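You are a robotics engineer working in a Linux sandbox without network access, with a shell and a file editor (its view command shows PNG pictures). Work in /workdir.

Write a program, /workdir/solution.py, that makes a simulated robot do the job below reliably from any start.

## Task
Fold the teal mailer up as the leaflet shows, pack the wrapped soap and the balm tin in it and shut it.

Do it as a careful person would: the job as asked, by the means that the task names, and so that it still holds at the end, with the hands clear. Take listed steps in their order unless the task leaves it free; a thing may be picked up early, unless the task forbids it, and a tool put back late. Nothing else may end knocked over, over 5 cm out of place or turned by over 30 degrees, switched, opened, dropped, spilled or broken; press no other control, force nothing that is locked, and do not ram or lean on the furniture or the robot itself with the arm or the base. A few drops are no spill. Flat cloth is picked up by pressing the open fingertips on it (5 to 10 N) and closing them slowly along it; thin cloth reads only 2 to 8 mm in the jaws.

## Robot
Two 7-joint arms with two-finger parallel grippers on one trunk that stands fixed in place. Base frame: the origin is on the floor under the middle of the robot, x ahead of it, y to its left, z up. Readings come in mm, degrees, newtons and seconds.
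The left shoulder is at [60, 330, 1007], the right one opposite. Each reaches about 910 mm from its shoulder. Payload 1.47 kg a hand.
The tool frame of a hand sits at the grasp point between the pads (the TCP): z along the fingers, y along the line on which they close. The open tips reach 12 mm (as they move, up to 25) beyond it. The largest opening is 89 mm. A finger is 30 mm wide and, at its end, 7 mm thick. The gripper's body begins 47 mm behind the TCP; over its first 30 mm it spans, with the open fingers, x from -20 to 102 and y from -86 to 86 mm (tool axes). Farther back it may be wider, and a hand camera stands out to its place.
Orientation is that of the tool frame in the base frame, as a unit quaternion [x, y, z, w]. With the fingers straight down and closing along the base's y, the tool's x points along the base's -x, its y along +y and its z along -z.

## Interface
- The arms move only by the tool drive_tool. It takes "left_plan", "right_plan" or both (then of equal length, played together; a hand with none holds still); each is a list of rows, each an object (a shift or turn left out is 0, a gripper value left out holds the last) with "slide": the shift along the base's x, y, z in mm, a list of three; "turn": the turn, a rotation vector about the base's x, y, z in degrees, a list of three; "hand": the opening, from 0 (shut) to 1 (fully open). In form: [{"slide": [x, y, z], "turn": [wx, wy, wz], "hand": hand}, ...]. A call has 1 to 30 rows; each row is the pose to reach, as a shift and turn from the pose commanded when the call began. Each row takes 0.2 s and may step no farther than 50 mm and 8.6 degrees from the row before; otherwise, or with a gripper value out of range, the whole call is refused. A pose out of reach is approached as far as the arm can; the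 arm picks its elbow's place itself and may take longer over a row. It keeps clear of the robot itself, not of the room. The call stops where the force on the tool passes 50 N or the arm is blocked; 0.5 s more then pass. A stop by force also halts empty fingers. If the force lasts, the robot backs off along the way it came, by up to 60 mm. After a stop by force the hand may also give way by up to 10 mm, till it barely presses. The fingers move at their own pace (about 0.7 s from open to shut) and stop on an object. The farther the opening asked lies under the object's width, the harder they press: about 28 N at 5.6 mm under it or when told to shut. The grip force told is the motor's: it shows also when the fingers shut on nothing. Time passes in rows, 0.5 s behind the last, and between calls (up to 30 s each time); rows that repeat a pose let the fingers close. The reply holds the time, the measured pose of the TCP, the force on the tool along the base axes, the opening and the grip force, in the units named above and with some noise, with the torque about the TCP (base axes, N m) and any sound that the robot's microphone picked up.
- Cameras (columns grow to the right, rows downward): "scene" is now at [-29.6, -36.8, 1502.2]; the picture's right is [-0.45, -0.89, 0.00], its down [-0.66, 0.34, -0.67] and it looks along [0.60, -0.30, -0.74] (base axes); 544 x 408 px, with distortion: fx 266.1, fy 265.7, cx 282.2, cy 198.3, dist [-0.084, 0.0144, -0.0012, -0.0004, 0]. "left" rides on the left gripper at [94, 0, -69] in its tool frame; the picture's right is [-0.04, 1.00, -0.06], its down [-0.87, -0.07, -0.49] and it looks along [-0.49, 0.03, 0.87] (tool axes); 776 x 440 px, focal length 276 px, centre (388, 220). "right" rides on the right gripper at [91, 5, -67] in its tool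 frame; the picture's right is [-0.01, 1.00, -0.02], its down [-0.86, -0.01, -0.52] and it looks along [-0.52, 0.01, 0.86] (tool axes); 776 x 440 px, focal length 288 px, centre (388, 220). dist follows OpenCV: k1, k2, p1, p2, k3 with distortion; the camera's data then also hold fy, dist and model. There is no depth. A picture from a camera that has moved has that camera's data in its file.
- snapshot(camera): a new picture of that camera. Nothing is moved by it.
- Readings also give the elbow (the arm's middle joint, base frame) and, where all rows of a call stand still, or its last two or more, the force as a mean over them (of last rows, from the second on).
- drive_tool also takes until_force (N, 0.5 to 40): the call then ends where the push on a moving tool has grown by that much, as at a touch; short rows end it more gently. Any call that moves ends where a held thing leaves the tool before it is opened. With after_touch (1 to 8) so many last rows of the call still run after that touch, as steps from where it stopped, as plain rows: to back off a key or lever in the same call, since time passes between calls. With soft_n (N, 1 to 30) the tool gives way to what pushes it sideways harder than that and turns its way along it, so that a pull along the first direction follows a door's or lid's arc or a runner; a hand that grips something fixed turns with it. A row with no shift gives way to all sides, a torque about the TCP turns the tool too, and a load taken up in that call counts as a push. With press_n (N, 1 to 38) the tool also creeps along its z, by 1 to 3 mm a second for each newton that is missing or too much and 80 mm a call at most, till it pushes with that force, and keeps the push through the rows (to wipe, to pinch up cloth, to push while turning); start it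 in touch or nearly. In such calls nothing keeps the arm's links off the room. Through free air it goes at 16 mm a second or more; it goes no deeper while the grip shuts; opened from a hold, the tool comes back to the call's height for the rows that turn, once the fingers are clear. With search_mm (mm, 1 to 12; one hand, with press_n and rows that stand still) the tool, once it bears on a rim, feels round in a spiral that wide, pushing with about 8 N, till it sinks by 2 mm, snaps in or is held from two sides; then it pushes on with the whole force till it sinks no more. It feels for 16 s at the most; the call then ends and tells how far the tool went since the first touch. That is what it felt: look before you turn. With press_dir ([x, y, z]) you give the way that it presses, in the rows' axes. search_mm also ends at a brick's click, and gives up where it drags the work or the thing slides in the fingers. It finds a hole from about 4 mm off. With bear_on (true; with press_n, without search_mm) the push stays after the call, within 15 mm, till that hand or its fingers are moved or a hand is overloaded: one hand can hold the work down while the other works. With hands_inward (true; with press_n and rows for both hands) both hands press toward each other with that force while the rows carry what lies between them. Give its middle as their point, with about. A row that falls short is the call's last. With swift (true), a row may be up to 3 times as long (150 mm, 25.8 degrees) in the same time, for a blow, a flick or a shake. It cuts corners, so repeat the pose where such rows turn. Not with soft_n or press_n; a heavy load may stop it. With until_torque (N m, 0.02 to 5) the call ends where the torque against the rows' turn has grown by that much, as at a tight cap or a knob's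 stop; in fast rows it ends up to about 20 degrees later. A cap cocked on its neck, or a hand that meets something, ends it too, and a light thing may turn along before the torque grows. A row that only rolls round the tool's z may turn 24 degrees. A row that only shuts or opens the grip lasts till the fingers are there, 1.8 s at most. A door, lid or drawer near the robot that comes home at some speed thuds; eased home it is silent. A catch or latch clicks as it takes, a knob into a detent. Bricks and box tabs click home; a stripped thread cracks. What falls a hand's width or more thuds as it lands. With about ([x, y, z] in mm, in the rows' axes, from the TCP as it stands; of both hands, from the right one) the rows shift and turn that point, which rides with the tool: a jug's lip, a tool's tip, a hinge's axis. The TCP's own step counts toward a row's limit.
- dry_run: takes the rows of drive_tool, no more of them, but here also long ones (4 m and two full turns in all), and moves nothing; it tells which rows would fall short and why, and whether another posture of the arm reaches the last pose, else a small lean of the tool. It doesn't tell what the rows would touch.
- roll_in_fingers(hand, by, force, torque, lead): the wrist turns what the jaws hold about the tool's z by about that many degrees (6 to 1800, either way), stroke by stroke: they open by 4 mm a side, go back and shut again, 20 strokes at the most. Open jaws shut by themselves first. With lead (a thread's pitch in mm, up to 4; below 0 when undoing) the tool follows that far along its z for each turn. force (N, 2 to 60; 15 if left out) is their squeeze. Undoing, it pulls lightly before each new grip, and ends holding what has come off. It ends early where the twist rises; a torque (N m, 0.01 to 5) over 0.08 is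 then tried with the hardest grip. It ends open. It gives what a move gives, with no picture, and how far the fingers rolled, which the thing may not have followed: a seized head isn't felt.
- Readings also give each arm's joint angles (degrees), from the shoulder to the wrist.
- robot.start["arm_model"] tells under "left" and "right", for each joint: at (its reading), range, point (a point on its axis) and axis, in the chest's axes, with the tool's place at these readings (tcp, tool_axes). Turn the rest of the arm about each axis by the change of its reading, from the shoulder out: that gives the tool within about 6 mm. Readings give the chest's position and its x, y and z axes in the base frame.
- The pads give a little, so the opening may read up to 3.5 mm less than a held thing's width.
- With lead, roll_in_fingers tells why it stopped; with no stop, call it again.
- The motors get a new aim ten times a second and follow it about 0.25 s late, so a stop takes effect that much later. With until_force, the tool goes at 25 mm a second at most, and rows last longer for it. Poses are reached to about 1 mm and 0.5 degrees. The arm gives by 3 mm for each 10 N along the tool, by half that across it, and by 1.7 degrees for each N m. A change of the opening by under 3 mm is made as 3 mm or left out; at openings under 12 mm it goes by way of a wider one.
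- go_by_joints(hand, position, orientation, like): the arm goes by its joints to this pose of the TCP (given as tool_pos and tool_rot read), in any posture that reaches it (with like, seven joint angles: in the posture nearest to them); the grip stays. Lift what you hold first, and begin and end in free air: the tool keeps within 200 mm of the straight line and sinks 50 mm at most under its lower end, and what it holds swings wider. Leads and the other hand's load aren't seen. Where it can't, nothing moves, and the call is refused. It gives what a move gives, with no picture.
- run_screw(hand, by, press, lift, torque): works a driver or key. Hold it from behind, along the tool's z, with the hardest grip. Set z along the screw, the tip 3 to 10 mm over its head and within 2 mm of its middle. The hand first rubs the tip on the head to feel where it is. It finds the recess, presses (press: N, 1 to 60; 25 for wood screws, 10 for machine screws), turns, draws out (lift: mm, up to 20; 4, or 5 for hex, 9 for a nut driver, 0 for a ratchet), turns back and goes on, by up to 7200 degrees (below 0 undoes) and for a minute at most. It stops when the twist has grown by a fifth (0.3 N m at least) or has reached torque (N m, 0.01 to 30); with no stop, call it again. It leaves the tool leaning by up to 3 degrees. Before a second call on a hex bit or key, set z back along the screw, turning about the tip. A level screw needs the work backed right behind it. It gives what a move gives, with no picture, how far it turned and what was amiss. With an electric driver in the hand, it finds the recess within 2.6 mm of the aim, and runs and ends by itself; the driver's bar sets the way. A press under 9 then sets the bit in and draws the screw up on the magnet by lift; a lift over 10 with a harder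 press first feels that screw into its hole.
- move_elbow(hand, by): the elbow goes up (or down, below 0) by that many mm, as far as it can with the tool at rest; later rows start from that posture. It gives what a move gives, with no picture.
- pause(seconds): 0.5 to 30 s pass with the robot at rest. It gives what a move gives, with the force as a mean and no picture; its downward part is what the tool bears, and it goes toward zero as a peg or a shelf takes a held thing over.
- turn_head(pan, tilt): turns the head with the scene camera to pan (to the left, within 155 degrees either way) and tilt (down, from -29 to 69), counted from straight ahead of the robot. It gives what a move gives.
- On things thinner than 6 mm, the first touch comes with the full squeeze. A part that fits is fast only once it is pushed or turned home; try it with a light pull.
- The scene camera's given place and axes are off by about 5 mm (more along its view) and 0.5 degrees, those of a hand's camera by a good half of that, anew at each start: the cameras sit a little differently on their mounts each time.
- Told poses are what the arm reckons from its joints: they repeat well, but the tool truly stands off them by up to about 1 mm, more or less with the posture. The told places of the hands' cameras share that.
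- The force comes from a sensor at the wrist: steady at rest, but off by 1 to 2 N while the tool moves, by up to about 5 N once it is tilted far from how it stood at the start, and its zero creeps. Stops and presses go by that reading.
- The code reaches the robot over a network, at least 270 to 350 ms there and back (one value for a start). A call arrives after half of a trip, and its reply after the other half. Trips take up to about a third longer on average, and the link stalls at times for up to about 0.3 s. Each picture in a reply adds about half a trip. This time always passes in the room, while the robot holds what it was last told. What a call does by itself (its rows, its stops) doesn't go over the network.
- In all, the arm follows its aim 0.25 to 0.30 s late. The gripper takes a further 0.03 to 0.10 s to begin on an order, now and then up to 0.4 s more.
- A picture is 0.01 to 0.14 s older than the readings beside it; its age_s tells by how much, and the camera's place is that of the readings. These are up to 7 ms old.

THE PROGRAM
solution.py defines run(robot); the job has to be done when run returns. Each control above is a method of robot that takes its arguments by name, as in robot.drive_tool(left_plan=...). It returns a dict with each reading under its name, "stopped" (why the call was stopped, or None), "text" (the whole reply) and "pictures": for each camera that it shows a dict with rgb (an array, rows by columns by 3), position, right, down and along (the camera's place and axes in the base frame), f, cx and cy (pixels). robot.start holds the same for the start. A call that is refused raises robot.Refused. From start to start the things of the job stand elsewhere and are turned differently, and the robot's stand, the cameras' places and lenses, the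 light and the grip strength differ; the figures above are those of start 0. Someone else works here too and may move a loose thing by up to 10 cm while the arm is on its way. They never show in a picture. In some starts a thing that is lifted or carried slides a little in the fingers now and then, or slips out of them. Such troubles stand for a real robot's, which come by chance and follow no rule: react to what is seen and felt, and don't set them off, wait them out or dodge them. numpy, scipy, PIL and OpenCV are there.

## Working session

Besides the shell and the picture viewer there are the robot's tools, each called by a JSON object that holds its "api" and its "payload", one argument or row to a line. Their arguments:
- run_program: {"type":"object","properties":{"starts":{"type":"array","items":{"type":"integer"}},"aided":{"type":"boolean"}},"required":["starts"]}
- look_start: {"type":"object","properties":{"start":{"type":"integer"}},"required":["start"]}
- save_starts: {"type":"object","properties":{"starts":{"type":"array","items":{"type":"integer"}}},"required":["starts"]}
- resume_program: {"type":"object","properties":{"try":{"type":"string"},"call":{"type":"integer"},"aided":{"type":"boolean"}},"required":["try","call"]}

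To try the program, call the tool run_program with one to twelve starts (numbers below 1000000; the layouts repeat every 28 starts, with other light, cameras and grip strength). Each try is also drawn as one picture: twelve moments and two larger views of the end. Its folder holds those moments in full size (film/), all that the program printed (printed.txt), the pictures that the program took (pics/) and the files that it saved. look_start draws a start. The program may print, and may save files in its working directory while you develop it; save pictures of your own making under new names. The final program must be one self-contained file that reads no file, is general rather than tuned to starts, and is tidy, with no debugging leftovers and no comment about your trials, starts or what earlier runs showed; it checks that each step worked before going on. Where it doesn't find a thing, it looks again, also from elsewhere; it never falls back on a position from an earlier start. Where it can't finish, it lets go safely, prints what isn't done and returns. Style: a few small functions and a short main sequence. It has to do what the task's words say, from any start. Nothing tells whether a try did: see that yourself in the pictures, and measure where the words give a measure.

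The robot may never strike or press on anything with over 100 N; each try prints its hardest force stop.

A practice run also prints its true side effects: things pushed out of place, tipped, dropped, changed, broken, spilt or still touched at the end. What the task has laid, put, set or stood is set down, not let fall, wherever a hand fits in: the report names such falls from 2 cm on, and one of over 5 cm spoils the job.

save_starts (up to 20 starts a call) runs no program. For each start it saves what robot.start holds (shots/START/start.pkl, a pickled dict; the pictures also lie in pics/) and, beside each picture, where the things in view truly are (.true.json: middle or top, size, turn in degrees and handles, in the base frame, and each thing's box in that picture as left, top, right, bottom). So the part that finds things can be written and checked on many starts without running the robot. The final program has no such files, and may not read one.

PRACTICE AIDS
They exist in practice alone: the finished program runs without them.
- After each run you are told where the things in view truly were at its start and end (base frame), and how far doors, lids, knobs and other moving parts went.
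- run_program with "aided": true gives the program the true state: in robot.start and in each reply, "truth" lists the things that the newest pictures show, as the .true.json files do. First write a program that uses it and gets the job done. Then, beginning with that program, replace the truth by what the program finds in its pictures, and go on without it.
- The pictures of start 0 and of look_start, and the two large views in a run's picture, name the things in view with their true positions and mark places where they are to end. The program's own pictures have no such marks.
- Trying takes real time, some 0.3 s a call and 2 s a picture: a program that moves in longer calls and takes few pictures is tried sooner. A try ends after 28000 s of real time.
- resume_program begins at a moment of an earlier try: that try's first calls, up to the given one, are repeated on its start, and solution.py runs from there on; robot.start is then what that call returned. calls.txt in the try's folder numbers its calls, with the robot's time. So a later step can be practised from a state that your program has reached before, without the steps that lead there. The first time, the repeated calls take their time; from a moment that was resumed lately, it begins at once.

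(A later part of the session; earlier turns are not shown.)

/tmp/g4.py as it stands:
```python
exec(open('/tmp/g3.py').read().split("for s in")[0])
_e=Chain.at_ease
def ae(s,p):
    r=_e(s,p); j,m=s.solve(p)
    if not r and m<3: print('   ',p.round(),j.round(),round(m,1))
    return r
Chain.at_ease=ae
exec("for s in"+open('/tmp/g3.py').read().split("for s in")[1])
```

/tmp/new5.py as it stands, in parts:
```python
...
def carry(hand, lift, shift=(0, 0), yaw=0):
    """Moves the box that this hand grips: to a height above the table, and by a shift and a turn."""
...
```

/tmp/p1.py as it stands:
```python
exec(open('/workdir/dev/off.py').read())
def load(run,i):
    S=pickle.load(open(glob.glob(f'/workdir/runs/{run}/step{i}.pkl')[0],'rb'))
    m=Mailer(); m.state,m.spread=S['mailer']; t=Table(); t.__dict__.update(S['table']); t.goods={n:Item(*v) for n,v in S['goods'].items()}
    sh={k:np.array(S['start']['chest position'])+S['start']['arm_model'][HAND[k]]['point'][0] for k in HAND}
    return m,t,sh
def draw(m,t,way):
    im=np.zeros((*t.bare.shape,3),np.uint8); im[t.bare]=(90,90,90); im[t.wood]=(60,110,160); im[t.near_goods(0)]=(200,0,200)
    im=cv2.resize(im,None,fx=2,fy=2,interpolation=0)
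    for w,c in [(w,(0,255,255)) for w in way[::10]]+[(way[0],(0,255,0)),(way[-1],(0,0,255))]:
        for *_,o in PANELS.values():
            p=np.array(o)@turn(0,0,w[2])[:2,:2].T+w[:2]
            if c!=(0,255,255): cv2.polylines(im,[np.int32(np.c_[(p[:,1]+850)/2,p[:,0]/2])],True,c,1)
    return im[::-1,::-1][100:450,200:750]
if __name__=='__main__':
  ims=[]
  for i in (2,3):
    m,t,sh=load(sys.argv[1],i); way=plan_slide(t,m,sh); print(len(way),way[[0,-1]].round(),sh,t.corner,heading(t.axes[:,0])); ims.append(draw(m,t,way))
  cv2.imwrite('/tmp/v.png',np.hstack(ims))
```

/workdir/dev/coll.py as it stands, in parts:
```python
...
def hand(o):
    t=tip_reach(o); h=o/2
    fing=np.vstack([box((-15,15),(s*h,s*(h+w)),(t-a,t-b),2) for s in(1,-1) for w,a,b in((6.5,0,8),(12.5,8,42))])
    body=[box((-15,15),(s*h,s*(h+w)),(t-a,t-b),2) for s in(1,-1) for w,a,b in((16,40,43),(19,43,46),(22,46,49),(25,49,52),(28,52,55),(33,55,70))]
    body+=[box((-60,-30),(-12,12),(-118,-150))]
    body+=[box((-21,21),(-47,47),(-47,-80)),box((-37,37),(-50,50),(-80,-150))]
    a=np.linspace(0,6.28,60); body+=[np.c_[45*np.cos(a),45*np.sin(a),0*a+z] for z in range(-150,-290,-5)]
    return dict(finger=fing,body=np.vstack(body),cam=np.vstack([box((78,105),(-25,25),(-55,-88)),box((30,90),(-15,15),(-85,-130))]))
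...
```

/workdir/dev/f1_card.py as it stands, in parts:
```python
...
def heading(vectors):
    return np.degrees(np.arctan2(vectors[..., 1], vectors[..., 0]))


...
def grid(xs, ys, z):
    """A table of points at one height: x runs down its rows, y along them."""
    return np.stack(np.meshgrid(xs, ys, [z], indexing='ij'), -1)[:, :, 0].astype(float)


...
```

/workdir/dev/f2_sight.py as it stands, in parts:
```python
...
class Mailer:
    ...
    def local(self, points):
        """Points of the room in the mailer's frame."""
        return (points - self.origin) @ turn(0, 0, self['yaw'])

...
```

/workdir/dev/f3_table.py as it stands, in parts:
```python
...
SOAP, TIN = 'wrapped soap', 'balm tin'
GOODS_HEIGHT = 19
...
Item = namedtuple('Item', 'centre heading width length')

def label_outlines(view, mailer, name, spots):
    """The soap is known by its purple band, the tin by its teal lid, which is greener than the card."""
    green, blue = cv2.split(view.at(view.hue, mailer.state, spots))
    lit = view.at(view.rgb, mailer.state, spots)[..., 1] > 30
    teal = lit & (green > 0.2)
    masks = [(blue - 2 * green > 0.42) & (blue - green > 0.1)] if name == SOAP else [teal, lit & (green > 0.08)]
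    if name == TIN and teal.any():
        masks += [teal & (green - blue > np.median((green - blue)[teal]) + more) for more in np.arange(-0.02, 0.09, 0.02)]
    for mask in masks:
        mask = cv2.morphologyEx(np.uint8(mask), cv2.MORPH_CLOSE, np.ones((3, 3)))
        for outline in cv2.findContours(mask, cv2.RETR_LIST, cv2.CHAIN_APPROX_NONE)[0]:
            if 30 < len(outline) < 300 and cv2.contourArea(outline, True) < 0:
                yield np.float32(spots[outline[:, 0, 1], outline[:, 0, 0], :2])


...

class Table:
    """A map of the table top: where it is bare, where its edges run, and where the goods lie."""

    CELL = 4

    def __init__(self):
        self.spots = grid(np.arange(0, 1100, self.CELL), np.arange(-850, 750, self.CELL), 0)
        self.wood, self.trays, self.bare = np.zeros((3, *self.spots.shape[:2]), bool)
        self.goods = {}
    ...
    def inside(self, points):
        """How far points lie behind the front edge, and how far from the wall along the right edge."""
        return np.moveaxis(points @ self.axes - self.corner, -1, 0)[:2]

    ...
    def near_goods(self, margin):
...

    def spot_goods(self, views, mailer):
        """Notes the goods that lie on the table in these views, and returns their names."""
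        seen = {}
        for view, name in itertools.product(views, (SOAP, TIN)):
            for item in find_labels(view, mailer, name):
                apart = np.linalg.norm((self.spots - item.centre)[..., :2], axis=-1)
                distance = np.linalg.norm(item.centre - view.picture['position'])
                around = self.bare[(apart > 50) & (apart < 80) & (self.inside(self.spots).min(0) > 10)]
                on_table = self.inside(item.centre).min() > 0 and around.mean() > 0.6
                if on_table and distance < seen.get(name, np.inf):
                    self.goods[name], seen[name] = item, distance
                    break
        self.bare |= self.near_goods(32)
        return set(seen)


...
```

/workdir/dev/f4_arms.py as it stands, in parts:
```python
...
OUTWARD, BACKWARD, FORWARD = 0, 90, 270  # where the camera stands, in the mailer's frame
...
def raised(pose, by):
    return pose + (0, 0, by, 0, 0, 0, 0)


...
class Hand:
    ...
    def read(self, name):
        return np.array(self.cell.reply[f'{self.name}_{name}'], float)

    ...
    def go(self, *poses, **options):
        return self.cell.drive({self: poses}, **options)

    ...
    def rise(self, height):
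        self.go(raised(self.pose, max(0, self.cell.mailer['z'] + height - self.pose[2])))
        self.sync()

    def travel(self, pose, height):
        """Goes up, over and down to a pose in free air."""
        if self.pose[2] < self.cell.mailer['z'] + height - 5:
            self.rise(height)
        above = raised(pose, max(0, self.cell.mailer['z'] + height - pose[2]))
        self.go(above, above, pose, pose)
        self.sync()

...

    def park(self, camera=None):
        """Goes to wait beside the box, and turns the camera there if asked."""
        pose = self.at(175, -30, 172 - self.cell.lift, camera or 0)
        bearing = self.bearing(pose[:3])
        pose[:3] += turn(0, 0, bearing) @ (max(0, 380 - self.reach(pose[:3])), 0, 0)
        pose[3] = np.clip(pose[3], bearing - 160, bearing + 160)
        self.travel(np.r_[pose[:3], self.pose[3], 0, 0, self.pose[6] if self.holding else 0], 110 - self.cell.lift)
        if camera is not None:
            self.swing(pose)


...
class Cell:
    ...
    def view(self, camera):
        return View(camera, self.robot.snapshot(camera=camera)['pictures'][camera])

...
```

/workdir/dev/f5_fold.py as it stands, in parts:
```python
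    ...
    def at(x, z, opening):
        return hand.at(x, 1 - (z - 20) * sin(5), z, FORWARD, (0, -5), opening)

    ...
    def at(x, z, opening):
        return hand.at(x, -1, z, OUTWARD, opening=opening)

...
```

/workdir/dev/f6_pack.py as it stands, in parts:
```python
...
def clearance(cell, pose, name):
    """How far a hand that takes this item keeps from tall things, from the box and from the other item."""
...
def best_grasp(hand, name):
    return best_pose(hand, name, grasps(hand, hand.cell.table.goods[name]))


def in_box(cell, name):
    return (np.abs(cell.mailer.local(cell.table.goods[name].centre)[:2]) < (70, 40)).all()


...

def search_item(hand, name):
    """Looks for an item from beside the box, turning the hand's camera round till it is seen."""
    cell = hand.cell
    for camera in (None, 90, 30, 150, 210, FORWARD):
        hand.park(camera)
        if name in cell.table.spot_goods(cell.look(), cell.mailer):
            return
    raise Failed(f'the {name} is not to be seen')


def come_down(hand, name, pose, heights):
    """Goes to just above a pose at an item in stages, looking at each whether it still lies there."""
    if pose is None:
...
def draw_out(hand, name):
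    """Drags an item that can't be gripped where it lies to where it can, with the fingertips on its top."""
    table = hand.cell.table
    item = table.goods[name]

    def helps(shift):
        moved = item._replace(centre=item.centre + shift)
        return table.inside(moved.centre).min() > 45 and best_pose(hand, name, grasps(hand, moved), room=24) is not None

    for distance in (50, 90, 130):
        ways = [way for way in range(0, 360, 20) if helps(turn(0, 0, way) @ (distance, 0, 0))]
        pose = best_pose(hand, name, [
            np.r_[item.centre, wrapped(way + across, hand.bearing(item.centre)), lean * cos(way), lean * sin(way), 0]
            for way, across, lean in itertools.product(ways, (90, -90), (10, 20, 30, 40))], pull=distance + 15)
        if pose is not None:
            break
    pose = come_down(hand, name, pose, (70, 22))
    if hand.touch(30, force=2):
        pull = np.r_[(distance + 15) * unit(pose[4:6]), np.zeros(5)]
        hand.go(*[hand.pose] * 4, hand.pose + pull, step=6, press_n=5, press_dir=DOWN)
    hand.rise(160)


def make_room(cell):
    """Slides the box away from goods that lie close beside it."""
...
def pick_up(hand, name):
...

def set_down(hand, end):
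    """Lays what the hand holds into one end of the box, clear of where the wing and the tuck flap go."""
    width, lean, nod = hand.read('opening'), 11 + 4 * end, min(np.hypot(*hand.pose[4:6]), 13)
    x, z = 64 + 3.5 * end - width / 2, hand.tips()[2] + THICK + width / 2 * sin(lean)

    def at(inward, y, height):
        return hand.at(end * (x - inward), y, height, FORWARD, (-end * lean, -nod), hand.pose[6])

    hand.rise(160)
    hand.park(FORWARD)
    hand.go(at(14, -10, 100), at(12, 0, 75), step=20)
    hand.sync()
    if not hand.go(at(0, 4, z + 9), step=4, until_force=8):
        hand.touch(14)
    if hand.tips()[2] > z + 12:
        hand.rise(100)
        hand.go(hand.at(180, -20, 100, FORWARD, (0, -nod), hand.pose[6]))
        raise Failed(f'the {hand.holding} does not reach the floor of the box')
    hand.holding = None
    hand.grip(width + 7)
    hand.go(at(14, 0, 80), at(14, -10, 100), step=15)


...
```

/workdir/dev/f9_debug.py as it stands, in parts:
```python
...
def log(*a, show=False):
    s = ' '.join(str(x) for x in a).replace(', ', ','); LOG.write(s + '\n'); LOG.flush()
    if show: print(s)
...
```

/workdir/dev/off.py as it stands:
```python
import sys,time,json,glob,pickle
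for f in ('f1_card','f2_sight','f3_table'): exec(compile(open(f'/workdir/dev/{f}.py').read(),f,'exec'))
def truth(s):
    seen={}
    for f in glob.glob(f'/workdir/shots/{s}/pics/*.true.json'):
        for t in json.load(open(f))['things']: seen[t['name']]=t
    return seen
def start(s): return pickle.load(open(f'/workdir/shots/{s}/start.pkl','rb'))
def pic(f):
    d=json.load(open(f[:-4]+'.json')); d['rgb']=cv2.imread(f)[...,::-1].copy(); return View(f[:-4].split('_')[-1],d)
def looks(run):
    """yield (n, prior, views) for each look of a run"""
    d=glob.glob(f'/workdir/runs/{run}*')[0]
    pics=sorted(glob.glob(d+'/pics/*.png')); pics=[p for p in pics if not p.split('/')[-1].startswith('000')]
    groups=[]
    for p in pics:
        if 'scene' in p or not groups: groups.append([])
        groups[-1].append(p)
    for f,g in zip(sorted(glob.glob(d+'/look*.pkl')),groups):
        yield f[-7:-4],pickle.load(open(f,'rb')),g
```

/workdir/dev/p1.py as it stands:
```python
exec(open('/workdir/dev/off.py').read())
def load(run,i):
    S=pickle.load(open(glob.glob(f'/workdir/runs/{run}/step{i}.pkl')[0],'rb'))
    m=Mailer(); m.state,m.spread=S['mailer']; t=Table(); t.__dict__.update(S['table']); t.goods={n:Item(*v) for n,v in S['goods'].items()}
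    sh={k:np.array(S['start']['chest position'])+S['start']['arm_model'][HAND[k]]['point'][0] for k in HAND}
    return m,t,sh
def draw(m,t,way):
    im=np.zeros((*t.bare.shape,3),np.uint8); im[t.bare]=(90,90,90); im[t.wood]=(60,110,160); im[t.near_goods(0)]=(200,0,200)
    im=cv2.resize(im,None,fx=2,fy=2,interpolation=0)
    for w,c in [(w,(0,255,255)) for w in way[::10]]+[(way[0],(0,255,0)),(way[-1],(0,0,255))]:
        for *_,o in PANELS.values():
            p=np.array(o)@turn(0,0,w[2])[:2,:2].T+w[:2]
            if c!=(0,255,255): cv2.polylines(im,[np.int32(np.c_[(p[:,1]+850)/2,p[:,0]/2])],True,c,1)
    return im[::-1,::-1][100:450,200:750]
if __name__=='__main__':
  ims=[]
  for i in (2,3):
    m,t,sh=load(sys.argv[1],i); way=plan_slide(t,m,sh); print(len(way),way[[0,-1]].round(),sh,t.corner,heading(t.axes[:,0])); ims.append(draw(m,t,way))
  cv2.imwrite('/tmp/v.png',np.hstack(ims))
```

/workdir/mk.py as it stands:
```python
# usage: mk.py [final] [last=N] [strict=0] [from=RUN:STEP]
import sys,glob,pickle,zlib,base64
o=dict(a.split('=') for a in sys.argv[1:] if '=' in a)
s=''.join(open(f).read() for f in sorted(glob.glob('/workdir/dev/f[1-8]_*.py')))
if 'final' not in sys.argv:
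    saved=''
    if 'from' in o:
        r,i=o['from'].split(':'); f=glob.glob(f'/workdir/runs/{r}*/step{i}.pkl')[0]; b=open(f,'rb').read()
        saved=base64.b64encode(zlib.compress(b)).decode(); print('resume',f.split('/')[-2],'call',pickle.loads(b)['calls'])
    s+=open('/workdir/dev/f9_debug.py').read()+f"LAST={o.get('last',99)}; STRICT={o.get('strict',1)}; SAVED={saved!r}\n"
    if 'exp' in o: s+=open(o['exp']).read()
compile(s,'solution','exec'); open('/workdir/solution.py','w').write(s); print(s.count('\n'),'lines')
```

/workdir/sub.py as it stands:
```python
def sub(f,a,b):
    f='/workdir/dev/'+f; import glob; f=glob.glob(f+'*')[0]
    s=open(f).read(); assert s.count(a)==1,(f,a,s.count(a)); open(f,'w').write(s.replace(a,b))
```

```bash
cd /workdir && cat > dev/d5.py <<'E'
exec(open('/workdir/dev/p1.py').read().split("if __name__")[0])
import os
cv2.setNumThreads(1)
if not os.path.exists('/tmp/d5.pkl'):
    O=pickle.load(open('/tmp/d4_0.pkl','rb'))+pickle.load(open('/tmp/d4_1.pkl','rb')); S=[]; last=None
    for o in O:
        if o['n']!=last: m,t,sh=load(o['n'],12); last=o['n']
        cs=[]
        if 'right' in o['p'] and o['old'] and np.linalg.norm((o['old'][0]-o['true'])[:2])<6: cs.append(('table',np.r_[o['true'][:2],m['z']+19]))
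        for f in o['found']:
            inbox=abs(f['local'][0]-40)<15 and abs(f['local'][1])<20 and o['k']>100
            if inbox and f['s']>0.7: cs.append(('box',f['c']))
            elif f['on']>0 and f['under']>0.6 and f['s']<0.75 and not any(np.linalg.norm(c-f['c'])<25 for c in o['old']) and np.linalg.norm((f['c']-o['true'])[:2])>25 and not '086_start43/pics/4' in o['p']: cs.append(('false',f['c']))
        if cs: v=pic(o['p'])
        for kind,c in cs:
            g=c+grid(np.arange(-60,61,2),np.arange(-60,61,2),0)
            S.append((kind,v.at(v.rgb,m.state,g),np.array(v.picture['right']),np.linalg.norm(c-v.picture['position'])))
    pickle.dump(S,open('/tmp/d5.pkl','wb'))
S=pickle.load(open('/tmp/d5.pkl','rb'))
around = grid(np.arange(-32, 33, 2), np.arange(-32, 33, 2), 0)
for eps in (0.03,0.1,0.3):
  for r,w in ((27,6),(26,6),(25.5,12),(27,2)):
    ring = np.exp(-(np.linalg.norm(around, axis=-1) - r) ** 2 / w); R={'table':[],'box':[],'false':[]}
    for kind,rgb,right,d in S:
        shade=np.log(rgb+20); slope = cv2.Sobel(shade, -1, 0, 1) + 1j * cv2.Sobel(shade, -1, 1, 0)
        edges = (slope ** 2).sum(-1) / ((np.abs(slope) ** 2).sum(-1) + eps)
        b = sum(cv2.filter2D(part, -1, ring * wave(2 * heading(around)) / ring.sum()) for part, wave in ((edges.real, cos), (edges.imag, sin)))[20:41,20:41]
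        e=(np.array(np.unravel_index(b.argmax(),b.shape))-10)*2
        R[kind].append((b.max(),np.linalg.norm(e),abs(e@right[:2]),d))
    T=np.array(R['table']); C=T[T[:,3]<260]
    print(eps,r,w,'table',np.percentile(T[:,0],[2,10,50]).round(2),'err',np.percentile(C[:,1],[50,90,100]).round(1),np.percentile(C[:,2],[90,100]).round(1),'box',np.percentile(np.array(R['box'])[:,0],[0,10,50]).round(2),'false',np.sort(np.array(R['false'])[:,0])[-3:].round(2))
E
OMP_NUM_THREADS=1 timeout 300 python3 dev/d5.py
```

```text
0.03 27 6 table [0.67 0.8  0.91] err [2.  4.5 8.2] [2.  5.7] box [0.74 0.78 0.84] false [0.73 0.74 0.79]
0.03 26 6 table [0.72 0.85 0.93] err [2.  4.5 6.3] [2.  5.7] box [0.78 0.81 0.83] false [0.77 0.77 0.8 ]
0.03 25.5 12 table [0.7  0.83 0.9 ] err [2.  4.5 6.3] [2.  4.7] box [0.7  0.74 0.78] false [0.7  0.71 0.77]
0.03 27 2 table [0.72 0.85 0.95] err [2.  4.5 8.2] [2.  5.7] box [0.81 0.85 0.88] false [0.79 0.79 0.82]
0.1 27 6 table [0.65 0.76 0.88] err [2.  4.5 8.2] [2.  5.7] box [0.7  0.74 0.8 ] false [0.71 0.72 0.75]
0.1 26 6 table [0.69 0.82 0.91] err [2.  4.5 6.3] [2.  5.7] box [0.73 0.76 0.8 ] false [0.74 0.75 0.77]
0.1 25.5 12 table [0.66 0.79 0.87] err [2.  4.2 6.3] [2.  4.7] box [0.66 0.7  0.74] false [0.68 0.69 0.73]
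0.1 27 2 table [0.69 0.82 0.93] err [2.  4.5 8.2] [2.  5.7] box [0.78 0.81 0.85] false [0.76 0.77 0.79]
0.3 27 6 table [0.59 0.7  0.82] err [2.  4.5 8.2] [2.  5.7] box [0.64 0.66 0.73] false [0.65 0.67 0.67]
0.3 26 6 table [0.63 0.75 0.85] err [2.  4.5 6.3] [2.  5.7] box [0.64 0.69 0.73] false [0.69 0.7  0.71]
0.3 25.5 12 table [0.6  0.72 0.81] err [2.  4.2 6.3] [2.  4.7] box [0.58 0.63 0.67] false [0.63 0.64 0.67]
0.3 27 2 table [0.64 0.75 0.87] err [2.  4.5 8.2] [2.  5.7] box [0.71 0.74 0.8 ] false [0.71 0.71 0.73]
```

```bash
cd /workdir && python3 - <<'E'
import re
s=open('dev/f3_table.py').read()
a=s.index("def label_outlines"); b=s.index("class Table:")
s=s[:a]+'''def goods_level(mailer):
    """Points all over the table, at the height of the goods' tops."""
    return grid(np.arange(150, 1000, 2), np.arange(-800, 600, 2), mailer['z'] + GOODS_HEIGHT)


def label_outlines(view, mailer, name):
    """The soap is known by its purple band, the tin by its teal lid, which is greener than the card."""
    spots = goods_level(mailer)
    green, blue = cv2.split(view.at(view.hue, mailer.state, spots))
    lit = view.at(view.rgb, mailer.state, spots)[..., 1] > 30
    teal = lit & (green > 0.2)
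    masks = [(blue - 2 * green > 0.42) & (blue - green > 0.1)] if name == SOAP else [teal, lit & (green > 0.08)]
    if name == TIN and teal.any():
        masks += [teal & (green - blue > np.median((green - blue)[teal]) + more) for more in np.arange(-0.02, 0.09, 0.02)]
    for mask in masks:
        mask = cv2.morphologyEx(np.uint8(mask), cv2.MORPH_CLOSE, np.ones((3, 3)))
        for outline in cv2.findContours(mask, cv2.RETR_LIST, cv2.CHAIN_APPROX_NONE)[0]:
            if 30 < len(outline) < 300 and cv2.contourArea(outline, True) < 0:
                yield np.float32(spots[outline[:, 0, 1], outline[:, 0, 0], :2])


def find_labels(view, mailer, name):
    """The blobs in one view that have the colour, size and shape of an item's label."""
    height = mailer['z'] + GOODS_HEIGHT
    for outline in label_outlines(view, mailer, name):
        centre, sides, angle = cv2.minAreaRect(outline)
        short, long = min(sides) + 2, max(sides) + 2
        middle, radius = cv2.minEnclosingCircle(outline)
        if name == SOAP and 62 < long < 92 and 10 < short < 28:
            yield Item(np.r_[centre, height], angle + 90 * (sides[1] > sides[0]), 0.65 * long, long)
        elif name == TIN and 19 < radius < 30 and cv2.contourArea(outline) > 0.84 * np.pi * radius ** 2:
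            yield Item(np.r_[middle, height], None, 2 * radius + 7, 2 * radius + 7)


def find_rims(view, mailer):
    """The circles in one view that are as wide as the tin: they show it in shade, in glare and upside down."""
    spots = goods_level(mailer)
    shade = np.log(view.at(view.rgb, mailer.state, spots) + 20)
    slopes = cv2.Sobel(shade, -1, 0, 1) + 1j * cv2.Sobel(shade, -1, 1, 0)
    edges = (slopes ** 2).sum(-1) / ((np.abs(slopes) ** 2).sum(-1) + 0.03)
    around = grid(np.arange(-32, 33, 2), np.arange(-32, 33, 2), 0)
    ring = np.exp(-(np.linalg.norm(around, axis=-1) - 26.5) ** 2 / 6)
    roundness = sum(cv2.filter2D(part, -1, ring * wave(2 * heading(around)) / ring.sum())
                    for part, wave in ((edges.real, cos), (edges.imag, sin)))
    peaks = (roundness > 0.78) & (roundness == ndimage.maximum_filter(roundness, 21))
    return [Item(centre, None, 56, 56) for centre in spots[peaks][np.argsort(-roundness[peaks])]]


'''+s[b:]
a=s.index("    def spot_goods"); b=s.index("PIVOT = ")
s=s[:a]+'''    def bare_around(self, item, near, far):
        """Whether an item lies on the table, with bare top between these distances from its middle."""
        apart = np.linalg.norm((self.spots - item.centre)[..., :2], axis=-1)
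        around = self.bare[(apart >= near) & (apart < far) & (self.inside(self.spots).min(0) > 10)]
        return self.inside(item.centre).min() > 0 and around.mean() > 0.6

    def spot_goods(self, views, mailer):
        """Notes the goods that lie on the table, each as the nearest view shows it, and returns their names."""
        seen = set()
        for name in (SOAP, TIN):
            found = [(view, item) for view in views for item in find_labels(view, mailer, name)
                     if self.bare_around(item, 50, 80)]
            if name == TIN and not found:
                found = [(view, item) for view in views for item in find_rims(view, mailer) if self.bare_around(item, 0, 30)]
            if found:
                distances = [np.linalg.norm(found[0][1].centre - view.picture['position']) for view, _ in found]
                self.goods[name] = found[np.argmin(distances)][1]
                seen.add(name)
        self.bare |= self.near_goods(32)
        return seen


'''+s[b:]
open('dev/f3_table.py','w').write(s)
from sub import sub
sub('f4','''    def park(self, camera=None):
        """Goes to wait beside the box, and turns the camera there if asked."""
        pose = self.at(175, -30, 172 - self.cell.lift, camera or 0)''','''    def park(self, camera=None, height=172):
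        """Goes to wait beside the box, and turns the camera there if asked."""
        pose = self.at(175, -30, height - self.cell.lift, camera or 0)''')
sub('f4','''        self.travel(np.r_[pose[:3], self.pose[3], 0, 0, self.pose[6] if self.holding else 0], 110 - self.cell.lift)
''','''        upright = np.r_[pose[:3], self.pose[3], 0, 0, self.pose[6] if self.holding else 0]
        self.travel(upright, min(height, 110) - self.cell.lift)
''')
sub('f6','''def set_down(hand, end):''','''def carry(hand):
    """Brings what the hand holds to the side of the box, low over the table where there is room for that."""
    end = hand.at(175, -30, 50, FORWARD, opening=hand.pose[6])
    beside = np.r_[end[:3], hand.pose[3], end[4:]]
    way = [*np.linspace(raised(hand.pose, 45), beside, 12)[2:], *np.linspace(beside, end, 12)]
    low = min(clearance(hand.cell, pose, hand.holding) for pose in way) > 28
    hand.rise(50 if low else 160)
    hand.park(FORWARD, 50 if low else 172)
    hand.rise(100)


def set_down(hand, end):''')
sub('f6','''    hand.rise(160)
    hand.park(FORWARD)
    hand.go(at(14, -10, 100)''','''    hand.go(at(14, -10, 100)''')
sub('f6','''    search_item(hand, name)
    if not in_box(cell, name):
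        if best_grasp(hand, name) is None and np.linalg.norm(cell.mailer.local(cell.table.goods[name].centre)) < 220:
            make_room(cell)
        if best_grasp(hand, name) is None:
            draw_out(hand, name)
            search_item(hand, name)
        pick_up(hand, name)
        set_down(hand, end)
    return''','''    search_item(hand, name)
    if in_box(cell, name):
        return True
    if best_grasp(hand, name) is None and np.linalg.norm(cell.mailer.local(cell.table.goods[name].centre)) < 220:
        make_room(cell)
    if best_grasp(hand, name) is None:
        draw_out(hand, name)
        search_item(hand, name)
    pick_up(hand, name)
    carry(hand)
    set_down(hand, end)
    return''')
E
cat > dev/d6.py <<'E'
exec(open('/workdir/dev/p1.py').read().split("if __name__")[0])
cv2.setNumThreads(1)
for n,ks in (('086_start41',(521,523)),('086_start51',(491,495)),('086_start43',(522,527,532,537,542))):
    m,t,sh=load(n,13)
    for k in ks:
        v=pic(f'/workdir/runs/{n}/pics/{k}_right.png'); t0=time.time()
        print(n,k, t.spot_goods([v],m), m.local(t.goods[TIN].centre).round(), round(time.time()-t0,2))
E
OMP_NUM_THREADS=1 timeout 100 python3 dev/d6.py; cat dev/g4.py
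```

```text
086_start41 521 {'balm tin', 'wrapped soap'} [39.  6. 19.] 0.32
086_start41 523 {'balm tin', 'wrapped soap'} [39.  6. 19.] 0.28
086_start51 491 {'balm tin', 'wrapped soap'} [41.  3. 19.] 0.27
086_start51 495 {'balm tin', 'wrapped soap'} [40.  5. 19.] 0.28
086_start43 522 {'balm tin', 'wrapped soap'} [ 414. -204.   19.] 0.28
086_start43 527 {'wrapped soap'} [ 414. -204.   19.] 0.28
086_start43 532 set() [ 414. -204.   19.] 0.24
086_start43 537 {'balm tin'} [ 413. -206.   19.] 0.28
086_start43 542 {'wrapped soap'} [ 413. -206.   19.] 0.26
exec(open('/workdir/dev/g1.py').read().split("if __name__")[0])
W=pickle.load(open('/workdir/dev/ways.pkl','rb'))
def come_down(h,n,p):
    raise Failed('NONE' if p is None else f"draw{heading(p[4:6]):.0f}/{np.hypot(*p[4:6]):.0f}")
rng=np.random.default_rng(1); tot=bad=0
for s in map(int,sys.argv[2:]) if sys.argv[2:] else range(28):
    rng=np.random.default_rng(s)
    c,T,views=mkcell(s); out=[]; G=c.table.goods
    c.mailer.state.update(zip(('x','y','yaw'),station_near(W[s],c.shoulders)))
    c.table.big=cKDTree([[9999,9999]]); h=c.hands[RIGHT]
    for n in (SOAP,TIN):
        g0=G[n]; k=0
        while k<=int(sys.argv[1]):
            G[n]=g0._replace(centre=g0.centre+(k>0)*(turn(0,0,rng.uniform(0,360))@(rng.uniform(50,100),0,0)))
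            L=np.abs(c.mailer.local(G[n].centre))
            if k and (c.table.inside(G[n].centre).min()<30 or L[0]<130 and L[1]<95 or any(np.linalg.norm(G[o].centre-G[n].centre)<65 for o in G if o!=n)): continue
            k+=1; tot+=1
            p=best_pose(h,n,grasps(h,G[n])); d=f'| {n[-4:]}{k-1} r{h.reach(G[n].centre):.0f} w{c.table.inside(G[n].centre)[1]:.0f} e{c.table.inside(G[n].centre)[0]:.0f} L{c.mailer.local(G[n].centre)[:2].round().astype(int)}'
            if p is None:
                try: draw_out(h,n)
                except Failed as e:
                    if 'NONE' in str(e): bad+=1; out.append(f'{d} {e}')
                    else: out.append('D' if k==1 else 'd')
        del G[n]
    print(s,*out,flush=True)
print(bad,tot)
```

```bash
cd /workdir && grep -n "def carry\|def find_rims\|def bare_around" dev/f*.py && ls runs | grep '^08[3-6]' | sed 's/.*start//' | awk '{print $1%28}' | sort -n | uniq -c | tr -s ' \n' ' '; python3 mk.py strict=0 && python3 -c "import ast;ast.parse(open('solution.py').read())" && wc -l solution.py; df -h /workdir | tail -1
```

```text
dev/f3_table.py:45:def find_rims(view, mailer):
dev/f3_table.py:110:    def bare_around(self, item, near, far):
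dev/f6_pack.py:144:def carry(hand):
 1 0 1 1 1 3 1 4 1 5 2 6 2 7 1 8 1 9 2 10 1 11 2 12 2 13 1 14 1 15 1 16 1 18 1 20 2 21 1 22 2 23 1 25 1 26 2 27 1716 lines
1716 solution.py
/dev/vda        252G  4.5G   77G   6% /
```

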